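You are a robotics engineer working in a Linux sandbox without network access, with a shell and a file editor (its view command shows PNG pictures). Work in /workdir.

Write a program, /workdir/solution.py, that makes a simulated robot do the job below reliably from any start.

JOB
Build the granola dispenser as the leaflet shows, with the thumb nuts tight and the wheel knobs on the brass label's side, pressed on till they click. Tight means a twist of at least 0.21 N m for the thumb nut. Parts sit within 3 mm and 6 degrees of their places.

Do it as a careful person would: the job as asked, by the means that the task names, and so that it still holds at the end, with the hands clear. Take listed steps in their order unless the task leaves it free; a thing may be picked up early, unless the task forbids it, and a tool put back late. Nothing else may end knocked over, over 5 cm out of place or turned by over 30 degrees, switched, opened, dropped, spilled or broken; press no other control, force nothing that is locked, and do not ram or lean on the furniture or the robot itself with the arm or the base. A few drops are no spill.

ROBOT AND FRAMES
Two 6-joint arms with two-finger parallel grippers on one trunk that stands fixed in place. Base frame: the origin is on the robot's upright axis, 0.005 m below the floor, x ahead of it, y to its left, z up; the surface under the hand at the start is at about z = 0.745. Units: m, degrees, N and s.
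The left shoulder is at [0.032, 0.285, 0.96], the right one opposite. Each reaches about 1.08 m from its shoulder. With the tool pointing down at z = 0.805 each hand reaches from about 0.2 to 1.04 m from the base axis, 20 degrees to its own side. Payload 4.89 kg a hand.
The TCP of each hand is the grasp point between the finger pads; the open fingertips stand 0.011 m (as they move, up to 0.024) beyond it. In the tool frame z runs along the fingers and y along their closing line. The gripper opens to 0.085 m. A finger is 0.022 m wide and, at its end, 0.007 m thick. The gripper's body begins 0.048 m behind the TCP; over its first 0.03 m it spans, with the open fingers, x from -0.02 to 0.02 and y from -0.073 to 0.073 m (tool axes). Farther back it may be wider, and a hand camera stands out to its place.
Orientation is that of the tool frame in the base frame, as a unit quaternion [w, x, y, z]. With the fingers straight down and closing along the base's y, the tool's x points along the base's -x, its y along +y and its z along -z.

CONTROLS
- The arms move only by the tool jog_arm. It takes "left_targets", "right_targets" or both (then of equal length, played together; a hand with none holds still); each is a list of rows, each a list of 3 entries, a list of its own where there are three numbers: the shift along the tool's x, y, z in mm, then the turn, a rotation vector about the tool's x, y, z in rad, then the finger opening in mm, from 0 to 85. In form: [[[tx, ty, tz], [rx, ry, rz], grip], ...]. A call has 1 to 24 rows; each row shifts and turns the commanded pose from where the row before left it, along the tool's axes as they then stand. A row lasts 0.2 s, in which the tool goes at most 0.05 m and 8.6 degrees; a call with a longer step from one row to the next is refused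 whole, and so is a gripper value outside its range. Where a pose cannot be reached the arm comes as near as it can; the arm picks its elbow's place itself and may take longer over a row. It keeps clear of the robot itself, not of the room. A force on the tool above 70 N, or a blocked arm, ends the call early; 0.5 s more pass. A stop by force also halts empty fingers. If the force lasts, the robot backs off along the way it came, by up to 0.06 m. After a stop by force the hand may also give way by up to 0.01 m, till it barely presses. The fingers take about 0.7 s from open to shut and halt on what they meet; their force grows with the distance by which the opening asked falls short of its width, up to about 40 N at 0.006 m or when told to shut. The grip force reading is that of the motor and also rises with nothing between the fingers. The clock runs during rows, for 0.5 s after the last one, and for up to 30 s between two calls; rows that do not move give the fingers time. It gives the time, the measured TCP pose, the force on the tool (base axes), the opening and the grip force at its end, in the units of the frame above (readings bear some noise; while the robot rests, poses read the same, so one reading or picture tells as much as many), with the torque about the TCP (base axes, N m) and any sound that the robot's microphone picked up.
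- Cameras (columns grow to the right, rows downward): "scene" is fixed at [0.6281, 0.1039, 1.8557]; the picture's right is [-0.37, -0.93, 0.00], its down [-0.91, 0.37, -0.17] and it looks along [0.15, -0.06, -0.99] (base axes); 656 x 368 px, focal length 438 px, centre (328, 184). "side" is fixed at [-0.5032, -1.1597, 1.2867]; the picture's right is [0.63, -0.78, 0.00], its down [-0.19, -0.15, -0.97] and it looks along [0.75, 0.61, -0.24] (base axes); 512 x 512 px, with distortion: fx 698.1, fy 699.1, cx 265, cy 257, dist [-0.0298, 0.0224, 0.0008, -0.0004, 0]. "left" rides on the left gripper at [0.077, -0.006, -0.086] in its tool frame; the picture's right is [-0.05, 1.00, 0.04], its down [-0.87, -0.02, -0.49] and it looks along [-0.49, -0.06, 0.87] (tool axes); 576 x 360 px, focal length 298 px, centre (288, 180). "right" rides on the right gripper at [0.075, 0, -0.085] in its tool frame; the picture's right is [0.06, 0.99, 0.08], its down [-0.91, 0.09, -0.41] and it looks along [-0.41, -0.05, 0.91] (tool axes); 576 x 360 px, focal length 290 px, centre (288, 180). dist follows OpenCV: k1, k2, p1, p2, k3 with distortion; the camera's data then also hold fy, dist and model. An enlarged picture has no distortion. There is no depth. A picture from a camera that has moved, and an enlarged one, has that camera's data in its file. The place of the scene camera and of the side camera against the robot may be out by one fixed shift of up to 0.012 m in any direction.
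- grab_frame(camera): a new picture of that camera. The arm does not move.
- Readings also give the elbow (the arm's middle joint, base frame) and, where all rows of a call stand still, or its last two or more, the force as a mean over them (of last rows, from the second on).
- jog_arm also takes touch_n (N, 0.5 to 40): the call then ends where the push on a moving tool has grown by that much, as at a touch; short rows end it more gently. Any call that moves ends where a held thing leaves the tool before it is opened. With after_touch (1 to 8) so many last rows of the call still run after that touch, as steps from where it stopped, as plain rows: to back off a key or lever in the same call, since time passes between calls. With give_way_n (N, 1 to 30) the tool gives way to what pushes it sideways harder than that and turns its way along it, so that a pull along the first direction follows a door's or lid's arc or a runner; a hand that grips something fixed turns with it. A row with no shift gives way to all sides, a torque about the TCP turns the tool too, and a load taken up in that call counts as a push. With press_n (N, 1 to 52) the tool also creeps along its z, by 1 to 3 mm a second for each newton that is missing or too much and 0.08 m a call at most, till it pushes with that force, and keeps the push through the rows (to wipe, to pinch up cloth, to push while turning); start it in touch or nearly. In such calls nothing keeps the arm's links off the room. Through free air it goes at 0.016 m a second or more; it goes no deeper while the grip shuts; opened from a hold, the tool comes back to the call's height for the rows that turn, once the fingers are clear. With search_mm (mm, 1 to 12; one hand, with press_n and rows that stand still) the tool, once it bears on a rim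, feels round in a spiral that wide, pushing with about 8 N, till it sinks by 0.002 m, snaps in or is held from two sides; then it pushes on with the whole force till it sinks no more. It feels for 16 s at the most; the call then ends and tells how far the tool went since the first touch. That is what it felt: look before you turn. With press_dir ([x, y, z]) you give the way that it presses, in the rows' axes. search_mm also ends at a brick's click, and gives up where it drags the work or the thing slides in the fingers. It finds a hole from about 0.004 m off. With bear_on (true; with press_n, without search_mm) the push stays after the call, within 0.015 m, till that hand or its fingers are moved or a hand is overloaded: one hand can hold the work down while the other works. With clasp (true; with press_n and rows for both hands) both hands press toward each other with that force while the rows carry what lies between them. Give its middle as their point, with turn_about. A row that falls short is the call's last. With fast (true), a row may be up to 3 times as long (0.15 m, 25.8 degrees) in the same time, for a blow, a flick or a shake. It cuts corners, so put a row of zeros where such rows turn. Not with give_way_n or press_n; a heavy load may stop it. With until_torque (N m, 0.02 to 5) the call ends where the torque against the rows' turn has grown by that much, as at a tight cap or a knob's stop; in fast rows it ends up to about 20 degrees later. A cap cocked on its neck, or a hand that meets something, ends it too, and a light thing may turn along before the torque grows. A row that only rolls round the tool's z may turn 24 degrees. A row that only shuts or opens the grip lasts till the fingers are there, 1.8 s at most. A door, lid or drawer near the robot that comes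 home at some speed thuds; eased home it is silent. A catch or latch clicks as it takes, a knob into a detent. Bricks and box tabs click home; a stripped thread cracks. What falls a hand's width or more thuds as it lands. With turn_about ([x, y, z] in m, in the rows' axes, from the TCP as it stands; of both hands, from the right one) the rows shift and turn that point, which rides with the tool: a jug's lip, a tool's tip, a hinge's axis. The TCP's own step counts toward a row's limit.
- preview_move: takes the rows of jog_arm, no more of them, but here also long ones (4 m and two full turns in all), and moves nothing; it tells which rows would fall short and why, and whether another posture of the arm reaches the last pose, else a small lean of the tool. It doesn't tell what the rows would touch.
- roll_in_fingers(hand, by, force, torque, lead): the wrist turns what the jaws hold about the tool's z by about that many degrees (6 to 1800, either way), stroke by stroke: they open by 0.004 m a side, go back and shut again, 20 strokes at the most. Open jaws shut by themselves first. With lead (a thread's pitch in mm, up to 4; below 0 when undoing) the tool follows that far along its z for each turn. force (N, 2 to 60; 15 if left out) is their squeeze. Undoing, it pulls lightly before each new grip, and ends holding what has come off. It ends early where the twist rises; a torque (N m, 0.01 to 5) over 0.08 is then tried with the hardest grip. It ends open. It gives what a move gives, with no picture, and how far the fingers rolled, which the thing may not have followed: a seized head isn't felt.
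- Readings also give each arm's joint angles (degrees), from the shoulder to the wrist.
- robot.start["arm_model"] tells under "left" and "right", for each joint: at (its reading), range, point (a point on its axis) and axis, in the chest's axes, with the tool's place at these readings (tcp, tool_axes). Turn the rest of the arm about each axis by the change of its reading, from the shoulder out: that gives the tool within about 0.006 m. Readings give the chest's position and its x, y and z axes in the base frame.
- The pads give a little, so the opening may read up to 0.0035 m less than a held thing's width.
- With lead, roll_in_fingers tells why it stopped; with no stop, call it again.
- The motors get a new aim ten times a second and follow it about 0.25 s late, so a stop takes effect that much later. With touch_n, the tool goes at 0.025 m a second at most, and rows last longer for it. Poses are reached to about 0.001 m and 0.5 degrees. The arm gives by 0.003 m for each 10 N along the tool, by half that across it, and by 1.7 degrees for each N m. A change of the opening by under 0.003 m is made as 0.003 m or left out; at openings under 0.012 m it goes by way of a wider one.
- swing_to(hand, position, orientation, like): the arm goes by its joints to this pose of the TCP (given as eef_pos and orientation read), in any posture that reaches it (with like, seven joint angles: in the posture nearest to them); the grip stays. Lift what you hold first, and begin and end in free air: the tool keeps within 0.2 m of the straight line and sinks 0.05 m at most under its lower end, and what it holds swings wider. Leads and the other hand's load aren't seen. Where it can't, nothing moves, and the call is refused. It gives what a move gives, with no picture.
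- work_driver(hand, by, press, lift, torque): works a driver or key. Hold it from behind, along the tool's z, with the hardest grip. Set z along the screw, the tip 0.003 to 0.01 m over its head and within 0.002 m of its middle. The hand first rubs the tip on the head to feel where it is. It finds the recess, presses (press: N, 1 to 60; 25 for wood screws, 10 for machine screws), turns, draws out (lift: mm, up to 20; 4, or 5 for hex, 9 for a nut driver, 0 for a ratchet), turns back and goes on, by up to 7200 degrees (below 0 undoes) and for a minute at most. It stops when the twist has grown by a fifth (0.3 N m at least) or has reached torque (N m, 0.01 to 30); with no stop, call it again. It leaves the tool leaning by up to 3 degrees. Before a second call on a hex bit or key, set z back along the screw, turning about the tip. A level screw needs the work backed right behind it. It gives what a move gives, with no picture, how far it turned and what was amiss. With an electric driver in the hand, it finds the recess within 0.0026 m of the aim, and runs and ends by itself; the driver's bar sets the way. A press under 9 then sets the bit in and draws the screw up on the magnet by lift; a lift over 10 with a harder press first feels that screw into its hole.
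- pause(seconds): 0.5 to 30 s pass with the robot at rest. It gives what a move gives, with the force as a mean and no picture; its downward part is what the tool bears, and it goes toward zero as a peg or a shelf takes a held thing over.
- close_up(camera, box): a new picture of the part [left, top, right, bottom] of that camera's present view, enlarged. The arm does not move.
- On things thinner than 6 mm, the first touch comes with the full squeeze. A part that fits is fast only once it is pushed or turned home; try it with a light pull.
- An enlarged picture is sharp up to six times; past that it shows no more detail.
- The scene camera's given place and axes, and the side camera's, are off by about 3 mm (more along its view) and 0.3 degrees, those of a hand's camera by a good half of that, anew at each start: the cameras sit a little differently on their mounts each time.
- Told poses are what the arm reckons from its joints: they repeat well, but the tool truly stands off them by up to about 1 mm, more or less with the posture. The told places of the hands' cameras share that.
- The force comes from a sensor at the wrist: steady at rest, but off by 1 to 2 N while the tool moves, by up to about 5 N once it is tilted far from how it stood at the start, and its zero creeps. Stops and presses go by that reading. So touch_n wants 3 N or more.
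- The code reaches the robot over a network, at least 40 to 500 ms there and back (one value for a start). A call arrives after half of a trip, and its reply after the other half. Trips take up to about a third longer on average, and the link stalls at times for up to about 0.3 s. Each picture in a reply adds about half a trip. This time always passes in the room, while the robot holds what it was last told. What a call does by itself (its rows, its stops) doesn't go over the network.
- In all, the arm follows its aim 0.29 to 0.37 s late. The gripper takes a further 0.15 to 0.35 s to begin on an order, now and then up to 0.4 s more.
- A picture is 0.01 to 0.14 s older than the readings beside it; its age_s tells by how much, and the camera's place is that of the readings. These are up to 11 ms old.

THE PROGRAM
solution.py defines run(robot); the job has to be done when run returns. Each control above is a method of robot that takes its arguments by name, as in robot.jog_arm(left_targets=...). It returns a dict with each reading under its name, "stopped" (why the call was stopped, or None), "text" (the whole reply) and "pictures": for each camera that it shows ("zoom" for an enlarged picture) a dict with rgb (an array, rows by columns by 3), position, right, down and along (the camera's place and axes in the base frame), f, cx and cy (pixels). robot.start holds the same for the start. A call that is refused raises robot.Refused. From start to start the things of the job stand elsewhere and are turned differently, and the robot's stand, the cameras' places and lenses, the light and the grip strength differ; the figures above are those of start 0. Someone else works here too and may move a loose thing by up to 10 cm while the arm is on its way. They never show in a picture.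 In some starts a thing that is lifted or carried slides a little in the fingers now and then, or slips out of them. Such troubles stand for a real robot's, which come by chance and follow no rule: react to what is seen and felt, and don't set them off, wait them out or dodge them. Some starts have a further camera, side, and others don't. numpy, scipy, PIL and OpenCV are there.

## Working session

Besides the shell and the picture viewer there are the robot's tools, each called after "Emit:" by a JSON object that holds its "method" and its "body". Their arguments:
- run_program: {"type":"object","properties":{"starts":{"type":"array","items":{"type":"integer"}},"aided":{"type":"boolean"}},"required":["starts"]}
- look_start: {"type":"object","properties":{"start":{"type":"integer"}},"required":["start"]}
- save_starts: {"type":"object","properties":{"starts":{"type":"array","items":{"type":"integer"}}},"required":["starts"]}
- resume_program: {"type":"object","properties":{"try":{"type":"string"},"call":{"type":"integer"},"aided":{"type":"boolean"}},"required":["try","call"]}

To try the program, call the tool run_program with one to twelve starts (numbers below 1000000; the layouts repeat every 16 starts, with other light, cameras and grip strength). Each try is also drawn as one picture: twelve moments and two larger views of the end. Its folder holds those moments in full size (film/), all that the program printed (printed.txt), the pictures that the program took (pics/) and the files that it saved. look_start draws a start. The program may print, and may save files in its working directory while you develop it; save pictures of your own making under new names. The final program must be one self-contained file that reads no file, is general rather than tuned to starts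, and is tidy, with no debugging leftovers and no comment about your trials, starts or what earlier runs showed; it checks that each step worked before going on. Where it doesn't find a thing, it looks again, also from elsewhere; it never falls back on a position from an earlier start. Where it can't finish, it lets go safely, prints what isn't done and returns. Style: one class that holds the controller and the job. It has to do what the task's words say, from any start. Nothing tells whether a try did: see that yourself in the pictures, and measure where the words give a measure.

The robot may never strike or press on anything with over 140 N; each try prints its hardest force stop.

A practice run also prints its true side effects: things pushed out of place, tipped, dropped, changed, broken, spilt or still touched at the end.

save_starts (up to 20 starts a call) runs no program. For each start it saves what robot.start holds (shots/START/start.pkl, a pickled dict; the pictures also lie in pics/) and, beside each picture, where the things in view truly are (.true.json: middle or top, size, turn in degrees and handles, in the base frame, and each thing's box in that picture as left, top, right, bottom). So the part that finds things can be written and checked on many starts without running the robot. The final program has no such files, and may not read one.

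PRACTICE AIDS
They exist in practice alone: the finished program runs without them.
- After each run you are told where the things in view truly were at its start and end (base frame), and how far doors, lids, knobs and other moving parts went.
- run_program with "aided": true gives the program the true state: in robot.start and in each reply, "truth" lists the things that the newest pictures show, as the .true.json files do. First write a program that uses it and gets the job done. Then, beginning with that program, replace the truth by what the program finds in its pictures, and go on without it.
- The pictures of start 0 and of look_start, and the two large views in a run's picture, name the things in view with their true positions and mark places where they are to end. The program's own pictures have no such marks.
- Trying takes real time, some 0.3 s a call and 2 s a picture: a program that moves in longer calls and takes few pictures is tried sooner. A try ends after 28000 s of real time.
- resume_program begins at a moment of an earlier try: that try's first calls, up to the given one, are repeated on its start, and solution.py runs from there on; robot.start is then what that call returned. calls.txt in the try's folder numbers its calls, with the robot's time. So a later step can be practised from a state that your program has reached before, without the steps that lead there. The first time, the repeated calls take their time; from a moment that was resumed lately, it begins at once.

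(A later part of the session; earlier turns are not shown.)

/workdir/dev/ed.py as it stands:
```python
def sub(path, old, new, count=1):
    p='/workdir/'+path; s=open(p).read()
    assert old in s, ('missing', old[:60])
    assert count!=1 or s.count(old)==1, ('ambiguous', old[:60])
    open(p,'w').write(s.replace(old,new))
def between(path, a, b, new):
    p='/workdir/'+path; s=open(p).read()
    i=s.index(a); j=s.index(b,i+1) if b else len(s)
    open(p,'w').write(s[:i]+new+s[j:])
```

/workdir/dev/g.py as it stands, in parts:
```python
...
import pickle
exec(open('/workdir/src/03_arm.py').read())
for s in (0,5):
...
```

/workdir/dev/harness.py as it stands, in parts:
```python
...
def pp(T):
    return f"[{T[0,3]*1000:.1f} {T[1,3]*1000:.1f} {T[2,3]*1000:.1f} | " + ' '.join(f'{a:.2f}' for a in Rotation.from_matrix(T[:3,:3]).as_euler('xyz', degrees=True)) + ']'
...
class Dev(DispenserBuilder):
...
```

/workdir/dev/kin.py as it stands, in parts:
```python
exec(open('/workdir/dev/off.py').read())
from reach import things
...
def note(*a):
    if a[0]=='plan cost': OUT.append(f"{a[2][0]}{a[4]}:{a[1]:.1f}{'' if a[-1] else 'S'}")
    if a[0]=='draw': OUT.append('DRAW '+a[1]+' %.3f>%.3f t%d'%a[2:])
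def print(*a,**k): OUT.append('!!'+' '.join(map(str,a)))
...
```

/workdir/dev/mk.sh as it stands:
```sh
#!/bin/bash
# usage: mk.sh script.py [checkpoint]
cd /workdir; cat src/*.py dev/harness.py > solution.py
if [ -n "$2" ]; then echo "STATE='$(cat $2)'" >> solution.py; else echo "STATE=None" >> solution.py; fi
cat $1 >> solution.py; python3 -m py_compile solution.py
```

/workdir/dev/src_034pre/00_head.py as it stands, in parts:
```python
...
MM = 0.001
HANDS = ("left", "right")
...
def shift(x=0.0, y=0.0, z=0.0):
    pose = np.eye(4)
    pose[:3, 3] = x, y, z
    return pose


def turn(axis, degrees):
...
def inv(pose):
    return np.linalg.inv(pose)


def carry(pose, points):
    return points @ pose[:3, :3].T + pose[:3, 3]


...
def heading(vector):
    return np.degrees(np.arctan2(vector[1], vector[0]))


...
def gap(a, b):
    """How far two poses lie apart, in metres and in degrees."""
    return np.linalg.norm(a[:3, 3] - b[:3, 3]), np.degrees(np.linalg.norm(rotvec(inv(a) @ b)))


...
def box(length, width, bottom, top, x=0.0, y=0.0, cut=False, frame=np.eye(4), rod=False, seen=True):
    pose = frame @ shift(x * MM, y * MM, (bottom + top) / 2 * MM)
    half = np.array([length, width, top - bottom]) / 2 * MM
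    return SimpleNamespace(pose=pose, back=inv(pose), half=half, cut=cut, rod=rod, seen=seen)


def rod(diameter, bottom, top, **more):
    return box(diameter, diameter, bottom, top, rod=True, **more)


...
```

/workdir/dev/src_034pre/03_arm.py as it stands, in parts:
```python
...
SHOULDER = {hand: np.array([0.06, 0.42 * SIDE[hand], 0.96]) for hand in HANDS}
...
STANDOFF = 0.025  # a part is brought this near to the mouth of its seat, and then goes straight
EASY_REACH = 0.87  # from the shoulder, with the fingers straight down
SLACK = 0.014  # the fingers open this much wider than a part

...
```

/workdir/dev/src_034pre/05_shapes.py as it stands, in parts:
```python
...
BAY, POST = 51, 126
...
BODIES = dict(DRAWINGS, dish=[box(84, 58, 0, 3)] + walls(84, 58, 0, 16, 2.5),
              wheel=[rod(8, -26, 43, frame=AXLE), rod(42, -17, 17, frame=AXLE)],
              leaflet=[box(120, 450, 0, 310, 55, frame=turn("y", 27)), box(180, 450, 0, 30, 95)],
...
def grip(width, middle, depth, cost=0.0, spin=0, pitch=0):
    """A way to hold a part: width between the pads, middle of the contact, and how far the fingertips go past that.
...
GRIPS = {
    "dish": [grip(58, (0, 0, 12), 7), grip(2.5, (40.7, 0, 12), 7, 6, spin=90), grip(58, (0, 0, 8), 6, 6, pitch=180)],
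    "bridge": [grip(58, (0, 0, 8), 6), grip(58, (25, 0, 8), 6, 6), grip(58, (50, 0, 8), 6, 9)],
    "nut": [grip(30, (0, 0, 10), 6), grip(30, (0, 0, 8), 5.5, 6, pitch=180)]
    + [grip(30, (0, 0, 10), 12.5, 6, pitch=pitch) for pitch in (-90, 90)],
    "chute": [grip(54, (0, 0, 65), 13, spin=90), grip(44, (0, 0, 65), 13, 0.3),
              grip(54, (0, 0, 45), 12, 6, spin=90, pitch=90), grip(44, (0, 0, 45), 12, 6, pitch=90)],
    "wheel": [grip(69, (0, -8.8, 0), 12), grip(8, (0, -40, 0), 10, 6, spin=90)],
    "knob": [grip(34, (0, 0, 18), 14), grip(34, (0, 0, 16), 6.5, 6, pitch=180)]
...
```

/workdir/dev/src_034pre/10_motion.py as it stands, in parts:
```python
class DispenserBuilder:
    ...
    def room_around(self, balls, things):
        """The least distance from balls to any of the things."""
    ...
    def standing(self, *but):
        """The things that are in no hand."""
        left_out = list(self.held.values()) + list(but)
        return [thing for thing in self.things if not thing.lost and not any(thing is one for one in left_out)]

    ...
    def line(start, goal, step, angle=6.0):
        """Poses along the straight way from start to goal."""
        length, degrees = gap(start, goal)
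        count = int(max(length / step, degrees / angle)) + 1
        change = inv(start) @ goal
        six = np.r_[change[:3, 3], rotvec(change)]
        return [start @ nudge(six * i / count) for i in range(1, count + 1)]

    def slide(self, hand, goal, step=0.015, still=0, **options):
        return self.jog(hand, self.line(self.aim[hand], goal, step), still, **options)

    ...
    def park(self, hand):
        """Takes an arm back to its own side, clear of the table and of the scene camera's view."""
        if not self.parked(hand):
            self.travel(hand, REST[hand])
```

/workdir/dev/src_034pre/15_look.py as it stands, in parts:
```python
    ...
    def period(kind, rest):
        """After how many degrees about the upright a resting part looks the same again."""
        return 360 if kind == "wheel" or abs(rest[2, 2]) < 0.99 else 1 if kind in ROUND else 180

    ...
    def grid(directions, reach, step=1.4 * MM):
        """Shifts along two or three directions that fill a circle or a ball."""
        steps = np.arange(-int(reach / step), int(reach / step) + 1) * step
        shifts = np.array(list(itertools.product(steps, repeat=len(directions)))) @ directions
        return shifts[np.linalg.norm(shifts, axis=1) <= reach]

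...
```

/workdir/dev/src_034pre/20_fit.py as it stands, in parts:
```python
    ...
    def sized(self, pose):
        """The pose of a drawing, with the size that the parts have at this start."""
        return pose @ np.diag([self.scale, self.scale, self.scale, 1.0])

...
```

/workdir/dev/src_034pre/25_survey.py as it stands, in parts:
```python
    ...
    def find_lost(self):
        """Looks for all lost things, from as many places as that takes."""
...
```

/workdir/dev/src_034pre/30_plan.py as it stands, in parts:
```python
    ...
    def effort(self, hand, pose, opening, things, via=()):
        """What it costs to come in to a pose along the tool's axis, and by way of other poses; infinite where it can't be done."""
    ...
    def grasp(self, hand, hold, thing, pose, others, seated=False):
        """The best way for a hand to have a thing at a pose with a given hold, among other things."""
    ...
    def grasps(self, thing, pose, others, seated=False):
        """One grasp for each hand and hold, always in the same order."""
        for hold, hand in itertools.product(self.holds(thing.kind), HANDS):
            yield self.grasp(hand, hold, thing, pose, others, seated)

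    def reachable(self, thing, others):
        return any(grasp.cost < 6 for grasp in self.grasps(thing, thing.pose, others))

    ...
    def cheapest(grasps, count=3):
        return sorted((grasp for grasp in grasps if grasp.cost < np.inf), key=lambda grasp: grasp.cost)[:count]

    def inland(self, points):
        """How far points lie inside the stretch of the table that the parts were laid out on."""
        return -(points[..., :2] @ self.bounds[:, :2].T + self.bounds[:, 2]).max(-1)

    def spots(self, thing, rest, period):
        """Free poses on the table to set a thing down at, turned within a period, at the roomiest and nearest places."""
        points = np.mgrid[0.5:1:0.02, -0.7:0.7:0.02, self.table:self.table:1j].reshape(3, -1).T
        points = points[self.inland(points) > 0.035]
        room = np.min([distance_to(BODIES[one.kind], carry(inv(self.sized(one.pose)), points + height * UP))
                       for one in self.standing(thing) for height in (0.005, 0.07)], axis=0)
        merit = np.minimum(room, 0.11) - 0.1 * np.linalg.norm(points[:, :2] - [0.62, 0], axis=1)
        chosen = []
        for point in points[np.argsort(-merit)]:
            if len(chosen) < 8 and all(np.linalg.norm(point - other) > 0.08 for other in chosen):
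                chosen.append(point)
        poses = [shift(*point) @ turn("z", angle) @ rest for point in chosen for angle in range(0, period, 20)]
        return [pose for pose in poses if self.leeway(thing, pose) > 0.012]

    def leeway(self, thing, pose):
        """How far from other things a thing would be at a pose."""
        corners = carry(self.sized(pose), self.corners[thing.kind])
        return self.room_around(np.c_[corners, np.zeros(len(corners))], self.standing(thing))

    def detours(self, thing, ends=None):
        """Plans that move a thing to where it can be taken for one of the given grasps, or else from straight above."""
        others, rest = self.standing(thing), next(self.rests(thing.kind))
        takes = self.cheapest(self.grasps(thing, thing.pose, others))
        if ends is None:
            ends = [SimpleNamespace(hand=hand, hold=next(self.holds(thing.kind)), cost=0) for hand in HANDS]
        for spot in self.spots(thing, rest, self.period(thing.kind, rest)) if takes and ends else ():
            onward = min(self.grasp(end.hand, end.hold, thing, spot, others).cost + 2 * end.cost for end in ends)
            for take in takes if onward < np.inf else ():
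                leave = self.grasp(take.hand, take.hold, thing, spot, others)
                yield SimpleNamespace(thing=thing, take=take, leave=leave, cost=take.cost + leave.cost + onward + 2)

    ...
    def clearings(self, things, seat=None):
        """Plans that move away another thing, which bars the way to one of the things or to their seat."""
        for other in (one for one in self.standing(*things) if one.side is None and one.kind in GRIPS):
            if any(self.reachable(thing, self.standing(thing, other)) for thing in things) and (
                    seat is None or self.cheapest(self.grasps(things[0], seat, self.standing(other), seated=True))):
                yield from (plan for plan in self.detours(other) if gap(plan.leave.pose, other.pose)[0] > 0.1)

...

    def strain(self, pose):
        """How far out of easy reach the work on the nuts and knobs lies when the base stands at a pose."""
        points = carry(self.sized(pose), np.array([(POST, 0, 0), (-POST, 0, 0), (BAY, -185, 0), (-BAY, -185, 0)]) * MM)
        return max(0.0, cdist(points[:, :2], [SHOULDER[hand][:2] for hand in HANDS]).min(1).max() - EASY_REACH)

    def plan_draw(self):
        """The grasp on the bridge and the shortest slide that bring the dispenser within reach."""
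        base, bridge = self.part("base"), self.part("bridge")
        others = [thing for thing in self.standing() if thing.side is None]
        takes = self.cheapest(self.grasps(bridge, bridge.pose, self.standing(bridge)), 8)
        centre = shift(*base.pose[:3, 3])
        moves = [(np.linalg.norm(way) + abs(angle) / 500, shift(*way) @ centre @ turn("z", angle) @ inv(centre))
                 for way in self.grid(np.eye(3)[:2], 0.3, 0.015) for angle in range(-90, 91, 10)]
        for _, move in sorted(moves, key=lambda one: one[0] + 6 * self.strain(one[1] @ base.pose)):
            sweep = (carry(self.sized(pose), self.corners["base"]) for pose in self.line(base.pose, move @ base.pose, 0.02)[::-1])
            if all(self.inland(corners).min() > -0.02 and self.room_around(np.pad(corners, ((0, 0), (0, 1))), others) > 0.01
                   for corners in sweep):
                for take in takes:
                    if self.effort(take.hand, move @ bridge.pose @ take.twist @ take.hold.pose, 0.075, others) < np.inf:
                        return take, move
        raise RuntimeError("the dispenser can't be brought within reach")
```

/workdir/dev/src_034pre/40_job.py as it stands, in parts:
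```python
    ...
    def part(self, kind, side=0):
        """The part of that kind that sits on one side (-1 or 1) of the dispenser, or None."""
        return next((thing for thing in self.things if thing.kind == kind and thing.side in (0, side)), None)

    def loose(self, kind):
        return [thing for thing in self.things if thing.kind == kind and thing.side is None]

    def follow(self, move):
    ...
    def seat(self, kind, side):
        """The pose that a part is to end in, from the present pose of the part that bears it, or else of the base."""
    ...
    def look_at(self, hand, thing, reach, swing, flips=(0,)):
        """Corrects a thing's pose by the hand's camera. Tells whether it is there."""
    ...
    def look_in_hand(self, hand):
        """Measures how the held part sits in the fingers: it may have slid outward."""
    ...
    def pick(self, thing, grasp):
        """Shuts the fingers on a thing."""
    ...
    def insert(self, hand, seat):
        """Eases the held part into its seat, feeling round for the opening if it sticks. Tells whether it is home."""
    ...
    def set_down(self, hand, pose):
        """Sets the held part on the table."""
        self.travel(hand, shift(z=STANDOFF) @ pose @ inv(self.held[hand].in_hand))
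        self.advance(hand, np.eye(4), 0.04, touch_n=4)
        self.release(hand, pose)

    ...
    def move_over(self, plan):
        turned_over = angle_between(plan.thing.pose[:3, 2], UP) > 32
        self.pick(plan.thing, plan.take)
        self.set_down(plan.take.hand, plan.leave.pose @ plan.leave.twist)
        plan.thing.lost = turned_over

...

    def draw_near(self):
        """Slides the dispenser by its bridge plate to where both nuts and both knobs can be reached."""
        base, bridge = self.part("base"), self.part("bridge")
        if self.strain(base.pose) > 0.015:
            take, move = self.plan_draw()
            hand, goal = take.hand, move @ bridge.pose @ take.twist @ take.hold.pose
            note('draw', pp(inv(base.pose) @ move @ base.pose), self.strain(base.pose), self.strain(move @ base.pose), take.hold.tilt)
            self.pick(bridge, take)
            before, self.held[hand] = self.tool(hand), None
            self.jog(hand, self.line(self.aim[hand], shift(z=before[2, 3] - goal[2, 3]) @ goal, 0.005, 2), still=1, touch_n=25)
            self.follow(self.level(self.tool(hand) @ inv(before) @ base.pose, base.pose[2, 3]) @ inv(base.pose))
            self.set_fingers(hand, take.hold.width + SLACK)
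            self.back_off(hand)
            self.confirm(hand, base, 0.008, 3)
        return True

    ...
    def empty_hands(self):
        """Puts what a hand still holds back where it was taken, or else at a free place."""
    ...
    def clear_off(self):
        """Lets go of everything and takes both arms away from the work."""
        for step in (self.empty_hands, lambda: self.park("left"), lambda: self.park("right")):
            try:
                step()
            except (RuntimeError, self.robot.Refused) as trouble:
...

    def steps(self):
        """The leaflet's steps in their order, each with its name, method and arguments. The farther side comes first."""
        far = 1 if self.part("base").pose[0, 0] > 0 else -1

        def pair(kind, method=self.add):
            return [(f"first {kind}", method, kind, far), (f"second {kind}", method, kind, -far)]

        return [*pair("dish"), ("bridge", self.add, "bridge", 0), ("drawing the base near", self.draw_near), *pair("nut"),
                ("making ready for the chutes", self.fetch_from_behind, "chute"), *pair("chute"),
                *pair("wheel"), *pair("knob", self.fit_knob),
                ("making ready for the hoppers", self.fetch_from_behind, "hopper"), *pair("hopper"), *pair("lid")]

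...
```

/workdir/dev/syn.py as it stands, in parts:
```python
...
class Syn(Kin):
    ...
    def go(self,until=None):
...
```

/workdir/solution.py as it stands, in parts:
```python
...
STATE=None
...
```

```bash
cd /workdir && cat > /tmp/e.py <<'EOF'
import sys; sys.path.insert(0,'/workdir/dev')
from ed import *
P='src/30_plan.py'
sub(P,'''    def spots(self, thing, rest, period):
        """Free poses on the table to set a thing down at, turned within a period, at the roomiest and nearest places."""
        points''','''    def spots(self, thing, rest, period, reserved=()):
        """Free poses on the table to set a thing down at, turned within a period, at the roomiest and nearest places."""
        others = self.standing(thing) + list(reserved)
        points''')
sub(P,"for one in self.standing(thing) for height in (0.005, 0.07)], axis=0)","for one in others for height in (0.005, 0.07)], axis=0)")
sub(P,'''self.leeway(thing, pose) > 0.012]

    def leeway(self, thing, pose):
        """How far from other things a thing would be at a pose."""
        corners = carry(self.sized(pose), self.corners[thing.kind])
        return self.room_around(np.c_[corners, np.zeros(len(corners))], self.standing(thing))

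    def detours(self, thing, ends=None):''','''self.leeway(thing, pose, others) > 0.012]

    def leeway(self, thing, pose, others=None):
        """How far a thing would be, at a pose, from some other things or from all of them."""
        corners = carry(self.sized(pose), self.corners[thing.kind])
        return self.room_around(np.c_[corners, np.zeros(len(corners))], self.standing(thing) if others is None else others)

    def detours(self, thing, ends=None, reserved=()):''')
sub(P,"for spot in self.spots(thing, rest, self.period(thing.kind, rest)) if takes and ends else ():","for spot in self.spots(thing, rest, self.period(thing.kind, rest), reserved) if takes and ends else ():")
between(P,"    def strain(self, pose):",None,'''    def strain(self, pose):
        """How far out of easy reach the work on the nuts and knobs lies when the base stands at a pose.

        A label that faces away from the robot counts too, as the knobs can't be pushed on from straight behind.
        """
        points = carry(self.sized(pose), np.array([(POST, 0, 0), (-POST, 0, 0), (BAY, -185, 0), (-BAY, -185, 0)]) * MM)
        farthest = cdist(points[:, :2], [SHOULDER[hand][:2] for hand in HANDS]).min(1).max()
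        return max(0.0, farthest - EASY_REACH) + max(0.0, 35 - abs(heading(-pose[:3, 1]))) / 500

    def plan_draw(self, others):
        """The grasp on the bridge and the shortest slide past other things that bring the dispenser within reach, or nearest to it."""
        base, bridge = self.part("base"), self.part("bridge")
        takes = self.cheapest(self.grasps(bridge, bridge.pose, self.standing(bridge)), 8)
        centre = shift(*base.pose[:3, 3])
        moves = [(np.linalg.norm(way) + abs(angle) / 500, shift(*way) @ centre @ turn("z", angle) @ inv(centre))
                 for way in self.grid(np.eye(3)[:2], 0.3, 0.015) for angle in range(-90, 91, 10)]
        for _, move in sorted(moves, key=lambda one: one[0] + 6 * self.strain(one[1] @ base.pose)):
            way = self.line(base.pose, move @ base.pose, 0.02)[::-1]
            if all(self.inland(carry(self.sized(pose), self.corners["base"])).min() > -0.02 and self.leeway(base, pose, others) > 0.01
                   for pose in way):
                for take in takes:
                    if self.effort(take.hand, move @ bridge.pose @ take.twist @ take.hold.pose, 0.075, others) < np.inf:
                        return SimpleNamespace(take=take, move=move, way=way, strain=self.strain(way[0]))
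        return SimpleNamespace(take=None, way=[], strain=self.strain(base.pose))
''')
J='src/40_job.py'
sub(J,'''    def loose(self, kind):
        return [thing for thing in self.things if thing.kind == kind and thing.side is None]
''','''    def loose(self, kind=None):
        return [thing for thing in self.things if kind in (None, thing.kind) and thing.side is None]
''')
between(J,"    def draw_near(self):","            self.pick(bridge, take)",'''    def make_way(self):
        """Moves aside the parts that keep the dispenser from being drawn within reach."""
        if self.strain(self.part("base").pose) < BEARABLE or self.plan_draw(self.loose()).strain < BEARABLE:
            return True
        way = [SimpleNamespace(kind="base", pose=pose) for pose in self.plan_draw(self.loose("leaflet")).way]
        for thing in (thing for thing in self.loose() if thing.kind in GRIPS and self.leeway(thing, thing.pose, way) < 0.012):
            for plan in self.cheapest(self.detours(thing, reserved=way), 1):
                note('plan cost', round(plan.cost, 2), plan.take.hand, 'tilt', plan.take.hold.tilt, 'w', 0, plan.thing.kind, 'direct', False)
                self.move_over(plan)
                return False
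        return True

    def draw_near(self):
        """Slides the dispenser by its bridge plate to where both nuts and both knobs can be reached."""
        base, bridge = self.part("base"), self.part("bridge")
        plan = self.plan_draw(self.loose()) if self.strain(base.pose) > BEARABLE else None
        if plan and plan.strain < self.strain(base.pose):
            take, move = plan.take, plan.move
            hand, goal = take.hand, move @ bridge.pose @ take.twist @ take.hold.pose
            note('draw', pp(inv(base.pose) @ move @ base.pose), self.strain(base.pose), self.strain(move @ base.pose), take.hold.tilt)
''')
sub(J,'''("bridge", self.add, "bridge", 0), ("drawing the base near", self.draw_near), *pair("nut"),
''','''("making ready for the bridge", self.fetch_from_behind, "bridge"), ("bridge", self.add, "bridge", 0),
                ("making way for the base", self.make_way), ("drawing the base near", self.draw_near), *pair("nut"),
''')
sub('src/03_arm.py',"EASY_REACH = 0.87  # from the shoulder, with the fingers straight down\n","EASY_REACH, BEARABLE = 0.87, 0.015  # from the shoulder, with the fingers straight down; and how far past that will do\n")
S='src/05_shapes.py'
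sub(S,'''"wheel": [grip(69, (0, -8.8, 0), 12), grip(8, (0, -40, 0), 10, 6, spin=90)],''','''"wheel": [grip(69, (0, -8.8, 0), 12), grip(8, (0, -40, 0), 10, 6, spin=90), grip(41.7, (0, 0, 0), 12, 7, spin=90)],''')
sub(S,'''grip(58, (50, 0, 8), 6, 9)],''','''grip(58, (50, 0, 8), 6, 9), grip(67, (0, 0, 8), 6, 10, spin=90)],''')
sub(S,'''              wheel=[rod(8, -26''','''              bridge=[box(67, 58, 0, 10)] + [solid for side in (-1, 1) for solid in (
                  box(284, 13.5, 0, 10, y=side * 22.25), box(73.5, 58, 0, 10, side * 105.25))],
              wheel=[rod(8, -26''')
sub(S,"grip(2.5, (40.7, 0, 12), 7, 6, spin=90)","grip(2.5, (40.7, 0, 12), 7, 5.9, spin=90)")
EOF
python3 /tmp/e.py && time bash dev/sall.sh "[10,13,20,24,25,27,35,41,44,49,62,77,79,101,105,107,109,111,114,115]" && cut -c1-400 /tmp/sall
```

```text
17 of 20
10 ok |di r-20:3.0 l-20:14.9S l-20:1.1 |br l-10:0.8 l-20:6.2S |dr DRAW [36.3 -30.5 40.00] 0.121>0.000 t-10 |nu l0:1.6 r0:2.7 |ch l-10:1.5 r-20:2.2 |wh r0:1.5 l0:2.1 |kn l60:2.8 r60:4.5 |ho r-30:1.6 l0:3.5S r-10:1.7 |li l-20:4.2 r-30:5.3 t 42
13 ok |di l38:4.4 r-10:4.0S l0:2.2 |br l-10:0.6 l0:2.0S |dr DRAW [181.7 22.6 30.00] 0.202>0.000 t-10 |nu l0:1.7 r0:4.4S l0:2.8 |ch l0:0.6 r-20:2.0 |wh l0:1.8 r0:3.7S l0:1.6 |kn l-45:3.4 l-45:3.3 |ho l-30:1.6 r-45:6.4S l0:1.5 |li l-20:3.5 r-20:9.3S r-30:4.0 t 44
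20 ok |di r-10:0.5 l-30:5.7S l-20:0.7 |br r-10:1.8 |dr DRAW [174.9 -3.1 10.00] 0.182>0.000 t-10 |nu r-10:3.9S r0:1.8 l-10:4.9S l0:1.9 |ch l-10:0.7 r0:1.7 |wh r0:0.4 l0:1.5 |kn l60:4.7 l-45:5.2 |ho l-20:0.7 r0:1.5 |li r-20:3.8 l-20:5.3 t 35
24 ok |di r-10:0.8 l-20:2.4 |br l-10:1.1 |dr |nu l-10:4.0S l0:1.8 r0:4.3 |ch r-10:0.6 r-10:0.8 |wh r0:0.7 l30:12.5S l0:1.3 |kn l60:2.9 r60:4.3 |ho r-30:2.0 l-30:5.3 |li l-20:3.5 r-20:4.7 t 33
25 ok |di l20:1.2 l-20:1.2 r-38:14.6S |br l0:2.1 |dr DRAW [24.3 106.5 60.00] 0.238>0.000 t0 |nu l0:2.0 l0:2.6 |ch l0:0.6 l0:0.6 |wh l0:0.6 l20:0.9 |kn l-45:3.5 r-20:7.2S l60:5.0 |ho l0:0.3 l0:0.3 |li l20:4.0 l-20:5.2 t 31
27 ok |di l0:0.2 r0:3.3S l10:1.5 |br l0:0.2 |dr DRAW [73.4 15.6 0.00] 0.068>0.000 t0 |nu l0:1.7 l0:1.7 |ch l0:0.6 r-38:3.9 |wh l10:1.6 r38:5.9 |kn l-45:4.7 l60:3.6 |ho l0:0.1 r-30:3.0 |li l20:4.9 r-20:4.8 t 30
35 ok |di r-20:1.8 r-20:1.9 |br r-20:3.4 r0:2.1S r0:2.1S |dr DRAW [51.2 157.6 60.00] 0.259>0.000 t-30 |nu r0:1.8 l0:4.7S r0:3.0 r38:4.2S |ch r0:0.6 r0:0.6 |wh r0:0.6 r-20:0.7 |kn r60:3.8 r-45:3.3 r-20:6.6S |ho r0:0.1 l-45:4.3 |li r10:5.3 r-20:7.3 t 54
41 ok |di l0:0.6 l10:0.9 |br l0:0.8 |dr DRAW [-10.6 180.3 -30.00] 0.237>0.000 t0 |nu l0:1.5 l0:1.6 |ch l-10:0.9 r-20:3.6S l0:1.6 |wh l0:0.5 r0:2.6 |kn l60:5.2 l60:4.9 |ho l0:0.6 l-30:2.3 |li l-20:3.3 l10:3.4 t 29
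44 ok |di r-20:1.2 l10:4.4S r-20:2.4 |br r-20:1.5 r0:2.9S |dr DRAW [93.9 208.8 80.00] 0.276>0.000 t-20 |nu r0:2.1 r-10:4.0S r0:1.9 |ch r0:0.6 r-10:0.8 |wh r0:0.3 r-20:0.9 |kn r60:4.0 l60:4.8 |ho l0:0.2 r0:1.4 |li r10:3.9 l-20:6.4 t 44
49 ok |di l-20:1.1 r0:3.6S l0:1.8 |br l-20:1.4 l0:2.2S l-20:6.4S l0:2.0S |dr DRAW [67.8 146.6 40.00] 0.279>0.000 t-20 |nu l0:1.8 r0:3.0 |ch l0:1.6 r-30:2.8 |wh r0:0.7 l0:1.7 |kn l-45:3.8 l-45:3.2 |ho l0:0.4 r0:3.4S l0:1.6 |li l-20:3.7 r-20:4.7 t 60
62 BAD |di l-10:0.7 l-20:1.1 |br l0:0.6 |dr DRAW [-25.3 -22.0 -0.00] 0.030>0.000 t0 |nu l0:1.7 r-20:5.0S l0:2.9 |ch l0:0.5 r-20:1.9 |wh l0:1.9 r-20:4.4S l0:1.7 |kn l60:3.0 l60:3.3 |ho l0:0.5 l-38:3.0 |li l-20:3.4 !!no arm can bring a lid to its place. !!no arm can bring a lid to its place. !!no arm can bring a lid to its place. FAIL second lid t 34
77 ok |di r30:4.2 l-20:15.3S l0:0.8 l-30:15.0S |br l0:0.7 |dr |nu l0:1.6 r0:3.7 |ch l0:1.3 r-30:2.7 |wh l0:2.0 l0:0.9 |kn l60:2.9 r60:4.2 |ho l-10:2.1 r-45:6.3 |li l-20:4.3 r-20:5.0 t 29
79 ok |di r0:0.6 l-20:2.1 |br r0:2.0 |dr DRAW [-31.2 78.9 60.00] 0.158>0.000 t0 |nu r0:1.6 r0:1.5 |ch r0:0.7 r-20:1.6 |wh r0:0.4 l0:3.2S l10:1.5 |kn l52:3.6 r-45:3.4 |ho r0:0.2 r-52:5.6 |li r-20:3.7 r-30:5.0 t 33
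101 BAD |di l0:0.3 r-20:14.6S l10:1.8 |br l30:13.9S l0:0.3 |dr |nu l10:6.5S r0:4.3 r-10:5.0S (nut 0pts) l0:2.7 |ch l-10:0.6 l-20:1.4 |wh l10:0.6 r-10:2.2 |kn r60:3.1 r52:3.2 |ho l-10:2.3 r0:3.3S l0:1.6 |li l-30:4.0 !!no arm can bring a lid to its place. !!no arm can bring a lid to its place. !!no arm can bring a lid to its place. FAIL second lid t 41
105 ok |di l0:0.6 l-10:0.9 |br l0:0.8 |dr DRAW [1.5 167.7 -30.00] 0.215>0.000 t0 |nu l0:1.7 r0:2.9 |ch l0:1.7 r-20:3.6S r-20:1.4 |wh l0:2.0 l-30:1.1 |kn l60:4.5 l60:4.4 |ho l0:0.6 l0:0.7 |li l-20:3.6 l20:3.6 t 30
107 BAD |di l-10:1.1 !!no arm can bring a dish to its place. !!no arm can bring a dish to its place. !!no arm can bring a dish to its place. FAIL second dish t 3
109 ok |di l-10:1.9 r-20:2.0 |br r-30:1.6 |dr DRAW [81.9 -37.3 -0.00] 0.086>0.000 t-30 |nu l0:2.9 l0:1.7 |ch l0:0.6 r-45:6.9S r-38:3.0 |wh l0:1.6 l-20:1.0 |kn l60:3.5 l-38:4.4 |ho l0:0.3 l0:0.4 |li l-20:3.6 l-30:4.2 t 30
111 ok |di r0:1.8 r-10:0.8 r45:13.6S |br r-10:0.9 |dr DRAW [-15.0 -30.0 0.00] 0.029>0.000 t-10 |nu r0:1.9 l0:3.1 |ch l-20:1.2 l-20:1.6 |wh r0:1.9 r20:0.9 |kn r60:2.9 l60:4.3 |ho r-10:2.0 l-30:3.1 |li l-30:4.5 r-20:5.0 t 29
114 ok |di l0:0.7 l-20:1.8 |br l0:0.6 l0:2.1S |dr DRAW [75.2 77.8 40.00] 0.200>0.000 t0 |nu l0:1.7 r0:4.5S l0:2.8 |ch l0:0.5 l0:0.6 |wh l0:0.4 l20:0.8 |kn l-45:4.0 l-45:4.9 |ho l0:0.2 r-30:4.3S l0:1.5 |li l-20:3.6 r-30:4.9 t 43
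115 ok |di r-10:0.2 r-20:0.8 |br r-10:0.4 r-10:2.1S |dr DRAW [133.3 21.3 -0.00] 0.133>0.000 t-10 |nu r0:1.6 r0:1.6 |ch r0:0.6 l0:4.0S r0:1.7 |wh r0:0.3 r-20:0.5 |kn r60:3.5 r-45:3.4 |ho r-10:0.3 r-20:0.7 |li r20:3.9 r-20:4.7 t 37
real	6m16.620s
user	11m48.489s
sys	0m0.157s
```

```bash
cd /workdir && python3 - <<'EOF'
import cv2,numpy as np
cv2.imwrite('/tmp/m.png',np.vstack([cv2.imread(f'/tmp/syn_{s}.png') for s in (62,101,107)]))
EOF
```

```text
(no output)
```

View /tmp/m.png

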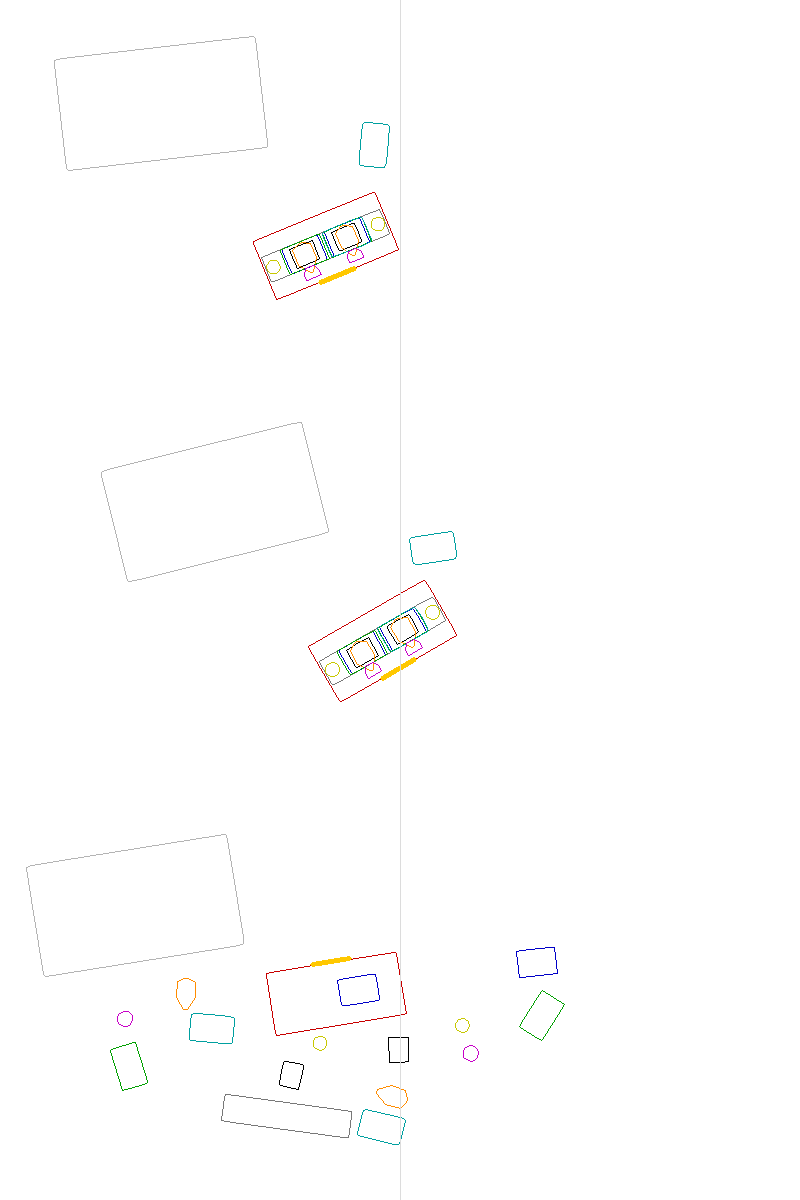

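```bash
cd /workdir && cat > /tmp/d.py <<'EOF'
import sys; ARG=sys.argv[1]; __name__='x'
exec(open('/workdir/dev/syn.py').read())
P=builtins.print
s=int(ARG); k=Syn(s)
def show(g): return [(x.hand[0],x.hold.tilt,round(x.hold.width*1000),round(x.cost,1)) for x in k.cheapest(g,5)]
if s==107:
    k.go('second dish'); t=k.loose('dish')[0]; st=[x for x in k.steps() if x[0]=='second dish'][0]
    P(t.pose[:3,3],show(k.grasps(t,t.pose,k.standing(t)))); seat=k.seat('dish',st[3]); P(seat[:3,3],show(k.grasps(t,seat,k.standing(),True)))
else:
    k.go('making ready for the hoppers')
    for t in k.loose('lid'):
        for kinds in ((),('hopper',),('hopper','lid')):
            c=[SimpleNamespace(kind=kind,pose=k.seat(kind,side)) for side in (-1,1) for kind in kinds]
            P(t.pose[:3,3],kinds,show(k.grasps(t,t.pose,k.standing(t)+c)))
EOF
export OMP_NUM_THREADS=1; python3 /tmp/d.py 107; python3 /tmp/d.py 62 > /tmp/o62 & python3 /tmp/d.py 101; wait; cat /tmp/o62
```

```text
[ 0.98 -0.3   0.73] []
[0.9  0.19 0.75] [('l', 0, 57, np.float64(0.4)), ('l', -20, 57, np.float64(0.5)), ('l', 10, 57, np.float64(1.1)), ('l', -10, 57, np.float64(1.2))]
[0.69 0.25 0.73] () [('l', 20, 40, np.float64(1.5)), ('l', 10, 40, np.float64(1.5)), ('l', -20, 40, np.float64(1.5)), ('l', -10, 40, np.float64(1.5)), ('r', -20, 12, np.float64(1.5))]
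[0.69 0.25 0.73] ('hopper',) [('l', 20, 40, np.float64(1.5)), ('l', 10, 40, np.float64(1.5)), ('l', -20, 40, np.float64(1.5)), ('l', -10, 40, np.float64(1.5)), ('r', -20, 12, np.float64(1.5))]
[0.69 0.25 0.73] ('hopper', 'lid') [('l', 20, 40, np.float64(1.5)), ('l', 10, 40, np.float64(1.5)), ('l', -20, 40, np.float64(1.5)), ('l', -10, 40, np.float64(1.5)), ('r', -20, 12, np.float64(1.5))]
[ 1.01 -0.07  0.73] () []
[ 1.01 -0.07  0.73] ('hopper',) []
[ 1.01 -0.07  0.73] ('hopper', 'lid') []
[0.92 0.49 0.73] () [('l', 20, 12, np.float64(1.8)), ('l', -20, 12, np.float64(1.8)), ('l', 10, 12, np.float64(1.9)), ('l', -10, 12, np.float64(1.9)), ('l', -30, 12, np.float64(1.9))]
[0.92 0.49 0.73] ('hopper',) [('l', 20, 12, np.float64(1.8)), ('l', -20, 12, np.float64(1.8)), ('l', 10, 12, np.float64(1.9)), ('l', -10, 12, np.float64(1.9)), ('l', -30, 12, np.float64(1.9))]
[0.92 0.49 0.73] ('hopper', 'lid') [('l', 20, 12, np.float64(1.8)), ('l', -20, 12, np.float64(1.8)), ('l', 10, 12, np.float64(1.9)), ('l', -10, 12, np.float64(1.9)), ('l', -30, 12, np.float64(1.9))]
[1.01 0.06 0.73] () []
[1.01 0.06 0.73] ('hopper',) []
[1.01 0.06 0.73] ('hopper', 'lid') []
```

```bash
cd /workdir && cat > /tmp/d.py <<'EOF'
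import sys; __name__='x'
exec(open('/workdir/dev/syn.py').read())
P=builtins.print
def show(g): return [(x.hand[0],x.hold.tilt,round(x.hold.width*1000),round(float(x.cost),1)) for x in k.cheapest(g,5)]
for s,kind in ((62,'lid'),(101,'lid'),(107,'dish')):
    k=Syn(s)
    for h in HANDS: k.park(h)
    t=max(k.loose(kind),key=lambda t:t.pose[0,3])
    fixed=[x for x in k.things if x.side is not None or x.kind=='leaflet']
    P(s,t.pose[:3,3],'alone',show(k.grasps(t,t.pose,[])))
    P('fixed',show(k.grasps(t,t.pose,fixed)))
    P('bridge',show(k.grasps(t,t.pose,fixed+[SimpleNamespace(kind='bridge',pose=k.seat('bridge',0))])))
    P('chute',show(k.grasps(t,t.pose,fixed+[SimpleNamespace(kind='chute',pose=k.seat('chute',a)) for a in (-1,1)])))
    P('hopper',show(k.grasps(t,t.pose,fixed+[SimpleNamespace(kind='hopper',pose=k.seat('hopper',a)) for a in (-1,1)])))
    P('all',show(k.grasps(t,t.pose,k.standing(t))))
EOF
export OMP_NUM_THREADS=1; python3 /tmp/d.py
```

```text
62 [1.01 0.06 0.73] alone [('l', -38, 12, 2.3), ('l', -45, 12, 2.6), ('l', -52, 12, 3.0), ('l', -30, 12, 3.1)]
fixed []
bridge []
chute []
hopper []
all []
101 [ 1.01 -0.07  0.73] alone [('r', -30, 40, 1.6), ('r', -38, 40, 1.9), ('r', -45, 40, 2.3), ('r', -52, 40, 2.7)]
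fixed []
bridge []
chute []
hopper []
all []
107 [ 0.98 -0.3   0.73] alone [('r', -20, 2, 6.1), ('r', -20, 2, 6.1), ('r', -10, 2, 6.1), ('r', -30, 2, 6.1), ('r', -10, 2, 6.1)]
fixed [('r', -20, 2, 6.1), ('r', -20, 2, 6.1), ('r', -10, 2, 6.1), ('r', -30, 2, 6.1), ('r', -10, 2, 6.1)]
bridge [('r', -20, 2, 6.1), ('r', -20, 2, 6.1), ('r', -10, 2, 6.1), ('r', -30, 2, 6.1), ('r', -10, 2, 6.1)]
chute [('r', -20, 2, 6.1), ('r', -20, 2, 6.1), ('r', -10, 2, 6.1), ('r', -30, 2, 6.1), ('r', -10, 2, 6.1)]
hopper [('r', -20, 2, 6.1), ('r', -20, 2, 6.1), ('r', -10, 2, 6.1), ('r', -30, 2, 6.1), ('r', -10, 2, 6.1)]
all []
```

```bash
cd /workdir && cat > /tmp/e.py <<'EOF'
import sys; sys.path.insert(0,'/workdir/dev')
from ed import *
P='src/30_plan.py'
sub(P,'''    def reachable(self, thing, others):
        return any(grasp.cost < 6 for''','''    def reachable(self, thing, others, cost=6.0):
        return any(grasp.cost < cost for''')
sub(P,"if any(self.reachable(thing, self.standing(thing, other)) for thing in things) and (","if any(self.reachable(thing, self.standing(thing, other), np.inf) for thing in things) and (")
sub('src/05_shapes.py',"7, 5.9, spin=90)","7, 6, spin=90)")
EOF
python3 /tmp/e.py; cat dev/harness.py; ls runs | tail -15; ls runs/033_start91 | head -30
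```

```text
# ---- development harness ----
import pickle, time, base64, zlib, os
np.set_printoptions(precision=2, suppress=True, linewidth=170)
KINDS = {'granola dispenser base':'base','bridge plate':'bridge','crumb dish':'dish','thumb nut':'nut','granola chute':'chute','portion wheel':'wheel','wheel knob':'knob','granola hopper':'hopper','hopper lid':'lid'}
STD = ('time_s','eef_pos','orientation','ft_force','moment','gripper_width','grasp_force','joint angles','elbow','chest ','mean force','joints allow')
class Proxy:
    def __init__(s, robot, n0=0):
        s.r = robot; s.start = robot.start; s.Refused = robot.Refused; s.n = n0; s.log = open('log.txt', 'w'); s.rec = []; s.truth = None
    def __getattr__(s, name):
        def f(**kw):
            s.n += 1
            try: r = getattr(s.r, name)(**kw)
            except s.Refused as e:
                print(s.n, name, 'REFUSED', e, file=s.log, flush=True); raise
            if r.get('pictures') and r.get('truth'): s.truth = r['truth']
            hs = [h for h in HANDS if h + '_targets' in kw or kw.get('hand') == h]
            d = {k: (len(v) if k.endswith('targets') else (np.round(v, 2).tolist() if isinstance(v, (list, float)) else v)) for k, v in kw.items()}
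            extra = ' | '.join(l for l in r['text'].split('\n') if not any(k in l for k in STD))
            print(s.n, name, d, r.get('time_s', ''), *[f"{h[0]} {r[h+'_eef_pos']} F{r[h+'_ft_force']} M{r[h+'_moment']} w{r[h+'_gripper_width']} g{r[h+'_grasp_force']}" for h in hs if h + '_eef_pos' in r], extra, file=s.log, flush=True)
            return r
        return f
def pp(T):
    return f"[{T[0,3]*1000:.1f} {T[1,3]*1000:.1f} {T[2,3]*1000:.1f} | " + ' '.join(f'{a:.2f}' for a in Rotation.from_matrix(T[:3,:3]).as_euler('xyz', degrees=True)) + ']'
import builtins, warnings
warnings.filterwarnings('ignore')
LOG = [None]
def print(*a, **k):
    builtins.print(*a, **k)
    if 'file' not in k and LOG[0]: builtins.print('   #', *a, file=LOG[0], flush=True)
def note(*a):
    if LOG[0]: builtins.print('   #', *a, file=LOG[0], flush=True)
class Dev(DispenserBuilder):
    def __init__(self, robot, state=None):
        if state:
            self.__dict__.update(pickle.loads(zlib.decompress(base64.b64decode(state))))
            for l in self.lenses.values(): l['rgb'] = np.zeros(l['rgb'])
            self.robot = Proxy(robot, self.ncall)
            if getattr(self, 'backdrop', None) is not None: self.backdrop = cv2.imdecode(self.backdrop, 1).astype(np.float32)
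            self.edges = {kind: creases(shape, 1.6 * MM) for kind, shape in DRAWINGS.items()}
            self.corners = {kind: creases(shape, 7 * MM)[0] for kind, shape in BODIES.items()}
            LOG[0] = self.robot.log
        else:
            p = Proxy(robot); LOG[0] = p.log
            super().__init__(p)
        self.nfit = 0
    def checkpoint(self, tag):
        d = {k: v for k, v in self.__dict__.items() if k not in ('robot', 'edges', 'corners')}
        d['state'] = {k: v for k, v in self.state.items() if k not in ('pictures', 'truth')}
        d['lenses'] = {c: dict(l, rgb=l['rgb'].shape) for c, l in self.lenses.items()}
        d['ncall'] = self.robot.n
        if self.backdrop is not None: d['backdrop'] = cv2.imencode('.jpg', self.backdrop.round().astype(np.uint8), [1, 90])[1]
        open(f'ck_{self.robot.n:04d}.txt', 'wb').write(base64.b64encode(zlib.compress(pickle.dumps(d))))
        note('checkpoint', self.robot.n, tag)
    def snap(self, camera, points=None):
        v = super().snap(camera, points); v.n = self.robot.n; return v
    verbose = False
    def refine(self, views, kind, pose, spread, screens=(), *a, **k):
        out = super().refine(views, kind, pose, spread, screens, *a, **k)
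        if self.verbose or kind == 'pads': self.show(views[0], kind, *out, screens)
        return out
    def locate(self, view, kind, pose, reach, swing, screens=(), **k):
        out = super().locate(view, kind, pose, reach, swing, screens, **k)
        if hasattr(view, 'n'):
            pickle.dump((view.n, kind, pose, reach, swing, [(next(i for i, s in enumerate([*DRAWINGS.values(), *BODIES.values()]) if s is sh), P) for sh, P in screens], k, view.pose, [P for _, P in view.screens], [self.width(h) for h in HANDS], out), open('looks.pkl', 'ab'))
            self.show(view, kind, out[0], out[1], screens)
        return out
    def look_in_hand(self, hand):
        self.verbose = True
        try: super().look_in_hand(hand)
        finally: self.verbose = False
    def show(self, v, kind, pose, share, screens):
        T = inv(v.pose) @ self.sized(pose); im = np.clip(v.image[:, :, ::-1], 0, 255).astype(np.uint8).copy()
        p, a = self.outline(v, kind, v.pose @ T, screens)
        for u in self.pixels(v, carry(T, p))[::2]: cv2.circle(im, tuple((u * 16).astype(int).tolist()), 12, (255, 0, 255), -1, cv2.LINE_AA, 4)
        cv2.putText(im, f'{kind} {share:.2f}', (3, 28), 0, 0.5, (0, 255, 255), 1)
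        self.nfit += 1
        cv2.imwrite(f'f_{v.n:04d}_{self.nfit:03d}_{kind}.jpg', im)
        note('fit', kind, [v.n], 'share %.2f' % share, pp(pose))
    def from_truth(self, truth):
        self.things = []
        base = [t for t in truth if 'base' in t['name']][0]
        self.table = base['foot_top_z'][0]; self.scale = base['size'][0] / 0.294
        for t in truth:
            k = KINDS[t['name']]
            P = shift(*t['centre'][:2], self.table) @ turn('z', t['yaw']) @ self.at(0, 8.8 if k == 'wheel' else 0, RESTING[k])
            self.things.append(SimpleNamespace(kind=k, pose=P, side=0 if k == 'base' else None, lost=False, in_hand=None))
    def find_true(self, thing):
        for h in HANDS: self.park(h)
        truth = self.call('grab_frame', camera='scene')['truth']
        t = min((t for t in truth if KINDS[t['name']] == thing.kind), key=lambda t: np.linalg.norm(t['centre'][:2] - thing.pose[:2, 3]))
        print('  refound', t, 'was', pp(thing.pose))
        thing.pose = shift(*t['centre'][:2], self.table) @ turn('z', t['yaw']) @ self.at(0, 8.8 if thing.kind == 'wheel' else 0, RESTING[thing.kind]); thing.lost = False
029_start90
031_start83
032_start83
033_start100
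033_start101
033_start102
033_start91
033_start92
033_start93
033_start94
033_start95
033_start96
033_start97
033_start98
033_start99
calls.txt
ck_0078.txt
ck_0083.txt
ck_0101.txt
ck_0125.txt
ck_0146.txt
ck_0169.txt
ck_0196.txt
ck_0212.txt
ck_0230.txt
ck_0249.txt
ck_0266.txt
ck_0283.txt
ck_0318.txt
ck_0352.txt
ck_0371.txt
ck_0395.txt
ck_0414.txt
ck_0437.txt
f_0001_001_pads.jpg
f_0004_002_pads.jpg
f_0057_003_bridge.jpg
f_0082_004_base.jpg
f_0086_005_dish.jpg
f_0089_006_dish.jpg
f_0094_007_base.jpg
f_0095_008_dish.jpg
f_0095_009_dish.jpg
f_0101_010_dish.jpg
f_0108_011_dish.jpg
```

```bash
cd /workdir && cat > dev/gr.py <<'EOF'
def run(robot):
    d = Dev(robot, STATE)
    all_holds = d.holds
    for kind, width, tilts in (('wheel', 41.7, (0, 30, 45)), ('bridge', 67, (0, 30))):
        for tilt in tilts:
            d.holds = lambda k: (h for h in all_holds(k) if abs(h.width / d.scale / MM - width) < 0.1 and abs(h.tilt) == tilt)
            plans = d.cheapest((p for t in d.loose(kind) for p in d.detours(t) if gap(p.leave.pose, t.pose)[0] > 0.05), 1)
            if not plans: print('no plan', kind, tilt); continue
            p = plans[0]
            try:
                d.pick(p.thing, p.take); w = d.width(p.take.hand)
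                d.slide(p.take.hand, shift(z=0.04) @ d.aim[p.take.hand]); a = p.thing.in_hand; d.look_in_hand(p.take.hand); b = p.thing.in_hand; p.thing.in_hand = a
                d.set_down(p.take.hand, p.leave.pose @ p.leave.twist); want = p.thing.pose
                print(kind, tilt, 'w', w, p.take.hold.width, 'inhand', pp(inv(a) @ b), d.look_at(p.take.hand, p.thing, 0.012, 8), pp(inv(want) @ p.thing.pose))
            except RuntimeError as e:
                print('trouble', kind, tilt, e); d.holds = all_holds; d.empty_hands(); d.find_lost()
    d.holds = all_holds; d.clear_off()
EOF
dev/mk.sh dev/gr.py runs/033_start91/ck_0083.txt
```

```text
(no output)
```

Emit:
{"method": "resume_program", "body": {"try": "033_start91", "call": 83}}

```text
start 91: the program ran to its end; ended at 269 s after 75 calls; force stops 0; side effects: none; picture: runs/034_start91/film.png
truly, at the start (base frame, m): granola dispenser base middle [0.818, 0.09, 0.783], turned -92.0 degrees; bridge plate middle [0.649, 0.192, 0.736], turned 109.0 degrees; crumb dish middle [0.663, 0.527, 0.739], turned 79.0 degrees; granola chute middle [0.958, 0.205, 0.768], turned -53.0 degrees; portion wheel middle [0.69, 0.435, 0.749], turned -61.0 degrees; granola hopper middle [0.805, 0.576, 0.789], turned 53.0 degrees; hopper lid middle [0.805, -0.27, 0.744], turned -165.0 degrees; crumb dish middle [0.803, -0.13, 0.739], turned -133.0 degrees; granola chute middle [1.024, 0.025, 0.768], turned 176.0 degrees; portion wheel middle [0.853, 0.377, 0.749], turned 33.0 degrees; granola hopper middle [0.976, -0.274, 0.789], turned -142.0 degrees; hopper lid middle [0.971, 0.12, 0.744], turned -154.0 degrees; thumb nut middle [0.738, 0.275, 0.738], turned -145.0 degrees; wheel knob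 middle [0.569, 0.445, 0.742], turned 137.0 degrees; thumb nut middle [0.861, -0.32, 0.738], turned 89.0 degrees; wheel knob middle [0.696, -0.269, 0.742], turned -81.0 degrees
truly, at the end (base frame, m): granola dispenser base middle [0.818, 0.09, 0.783], turned -92.0 degrees; bridge plate middle [0.641, 0.159, 0.736], turned 80.0 degrees; crumb dish middle [0.663, 0.527, 0.739], turned 79.0 degrees; granola chute middle [0.958, 0.205, 0.768], turned -53.0 degrees; portion wheel middle [0.693, -0.095, 0.749], turned -119.0 degrees; granola hopper middle [0.805, 0.576, 0.789], turned 53.0 degrees; hopper lid middle [0.805, -0.27, 0.744], turned -165.0 degrees; crumb dish middle [0.803, -0.13, 0.739], turned -133.0 degrees; granola chute middle [1.024, 0.025, 0.768], turned 176.0 degrees; portion wheel middle [0.851, 0.438, 0.749], turned -80.0 degrees; granola hopper middle [0.976, -0.274, 0.789], turned -142.0 degrees; hopper lid middle [0.971, 0.12, 0.744], turned -154.0 degrees; thumb nut middle [0.738, 0.275, 0.738], turned -145.0 degrees; wheel knob middle [0.569, 0.445, 0.742], turned 137.0 degrees; thumb nut middle [0.861, -0.32, 0.738], turned 89.0 degrees; wheel knob middle [0.696, -0.269, 0.742], turned -81.0 degrees
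wheel 0 w 0.0411 0.04122613220595901 inhand [-0.0 1.4 -0.7 | -0.11 -0.39 0.15] True [0.3 1.1 -0.2 | 0.00 0.00 0.01]
wheel 30 w 0.0417 0.04122613220595901 inhand [-0.1 1.0 0.1 | -0.40 0.02 -0.29] True [0.0 0.3 -0.7 | -0.00 0.00 -0.29]
wheel 45 w 0.0417 0.04122613220595901 inhand [0.1 -0.4 0.9 | -0.28 -0.02 0.73] True [-1.4 1.3 -0.9 | -0.01 -0.00 0.97]
bridge 0 w 0.066 0.06623862968343533 inhand [0.1 0.1 -0.1 | 0.07 -0.07 0.17] True [-1.0 -0.2 0.2 | 0.00 0.01 0.23]
bridge 30 w 0.066 0.06623862968343533 inhand [0.0 0.1 0.4 | 0.03 -0.06 0.06] True [0.8 0.8 0.3 | -0.00 0.00 0.20]
```

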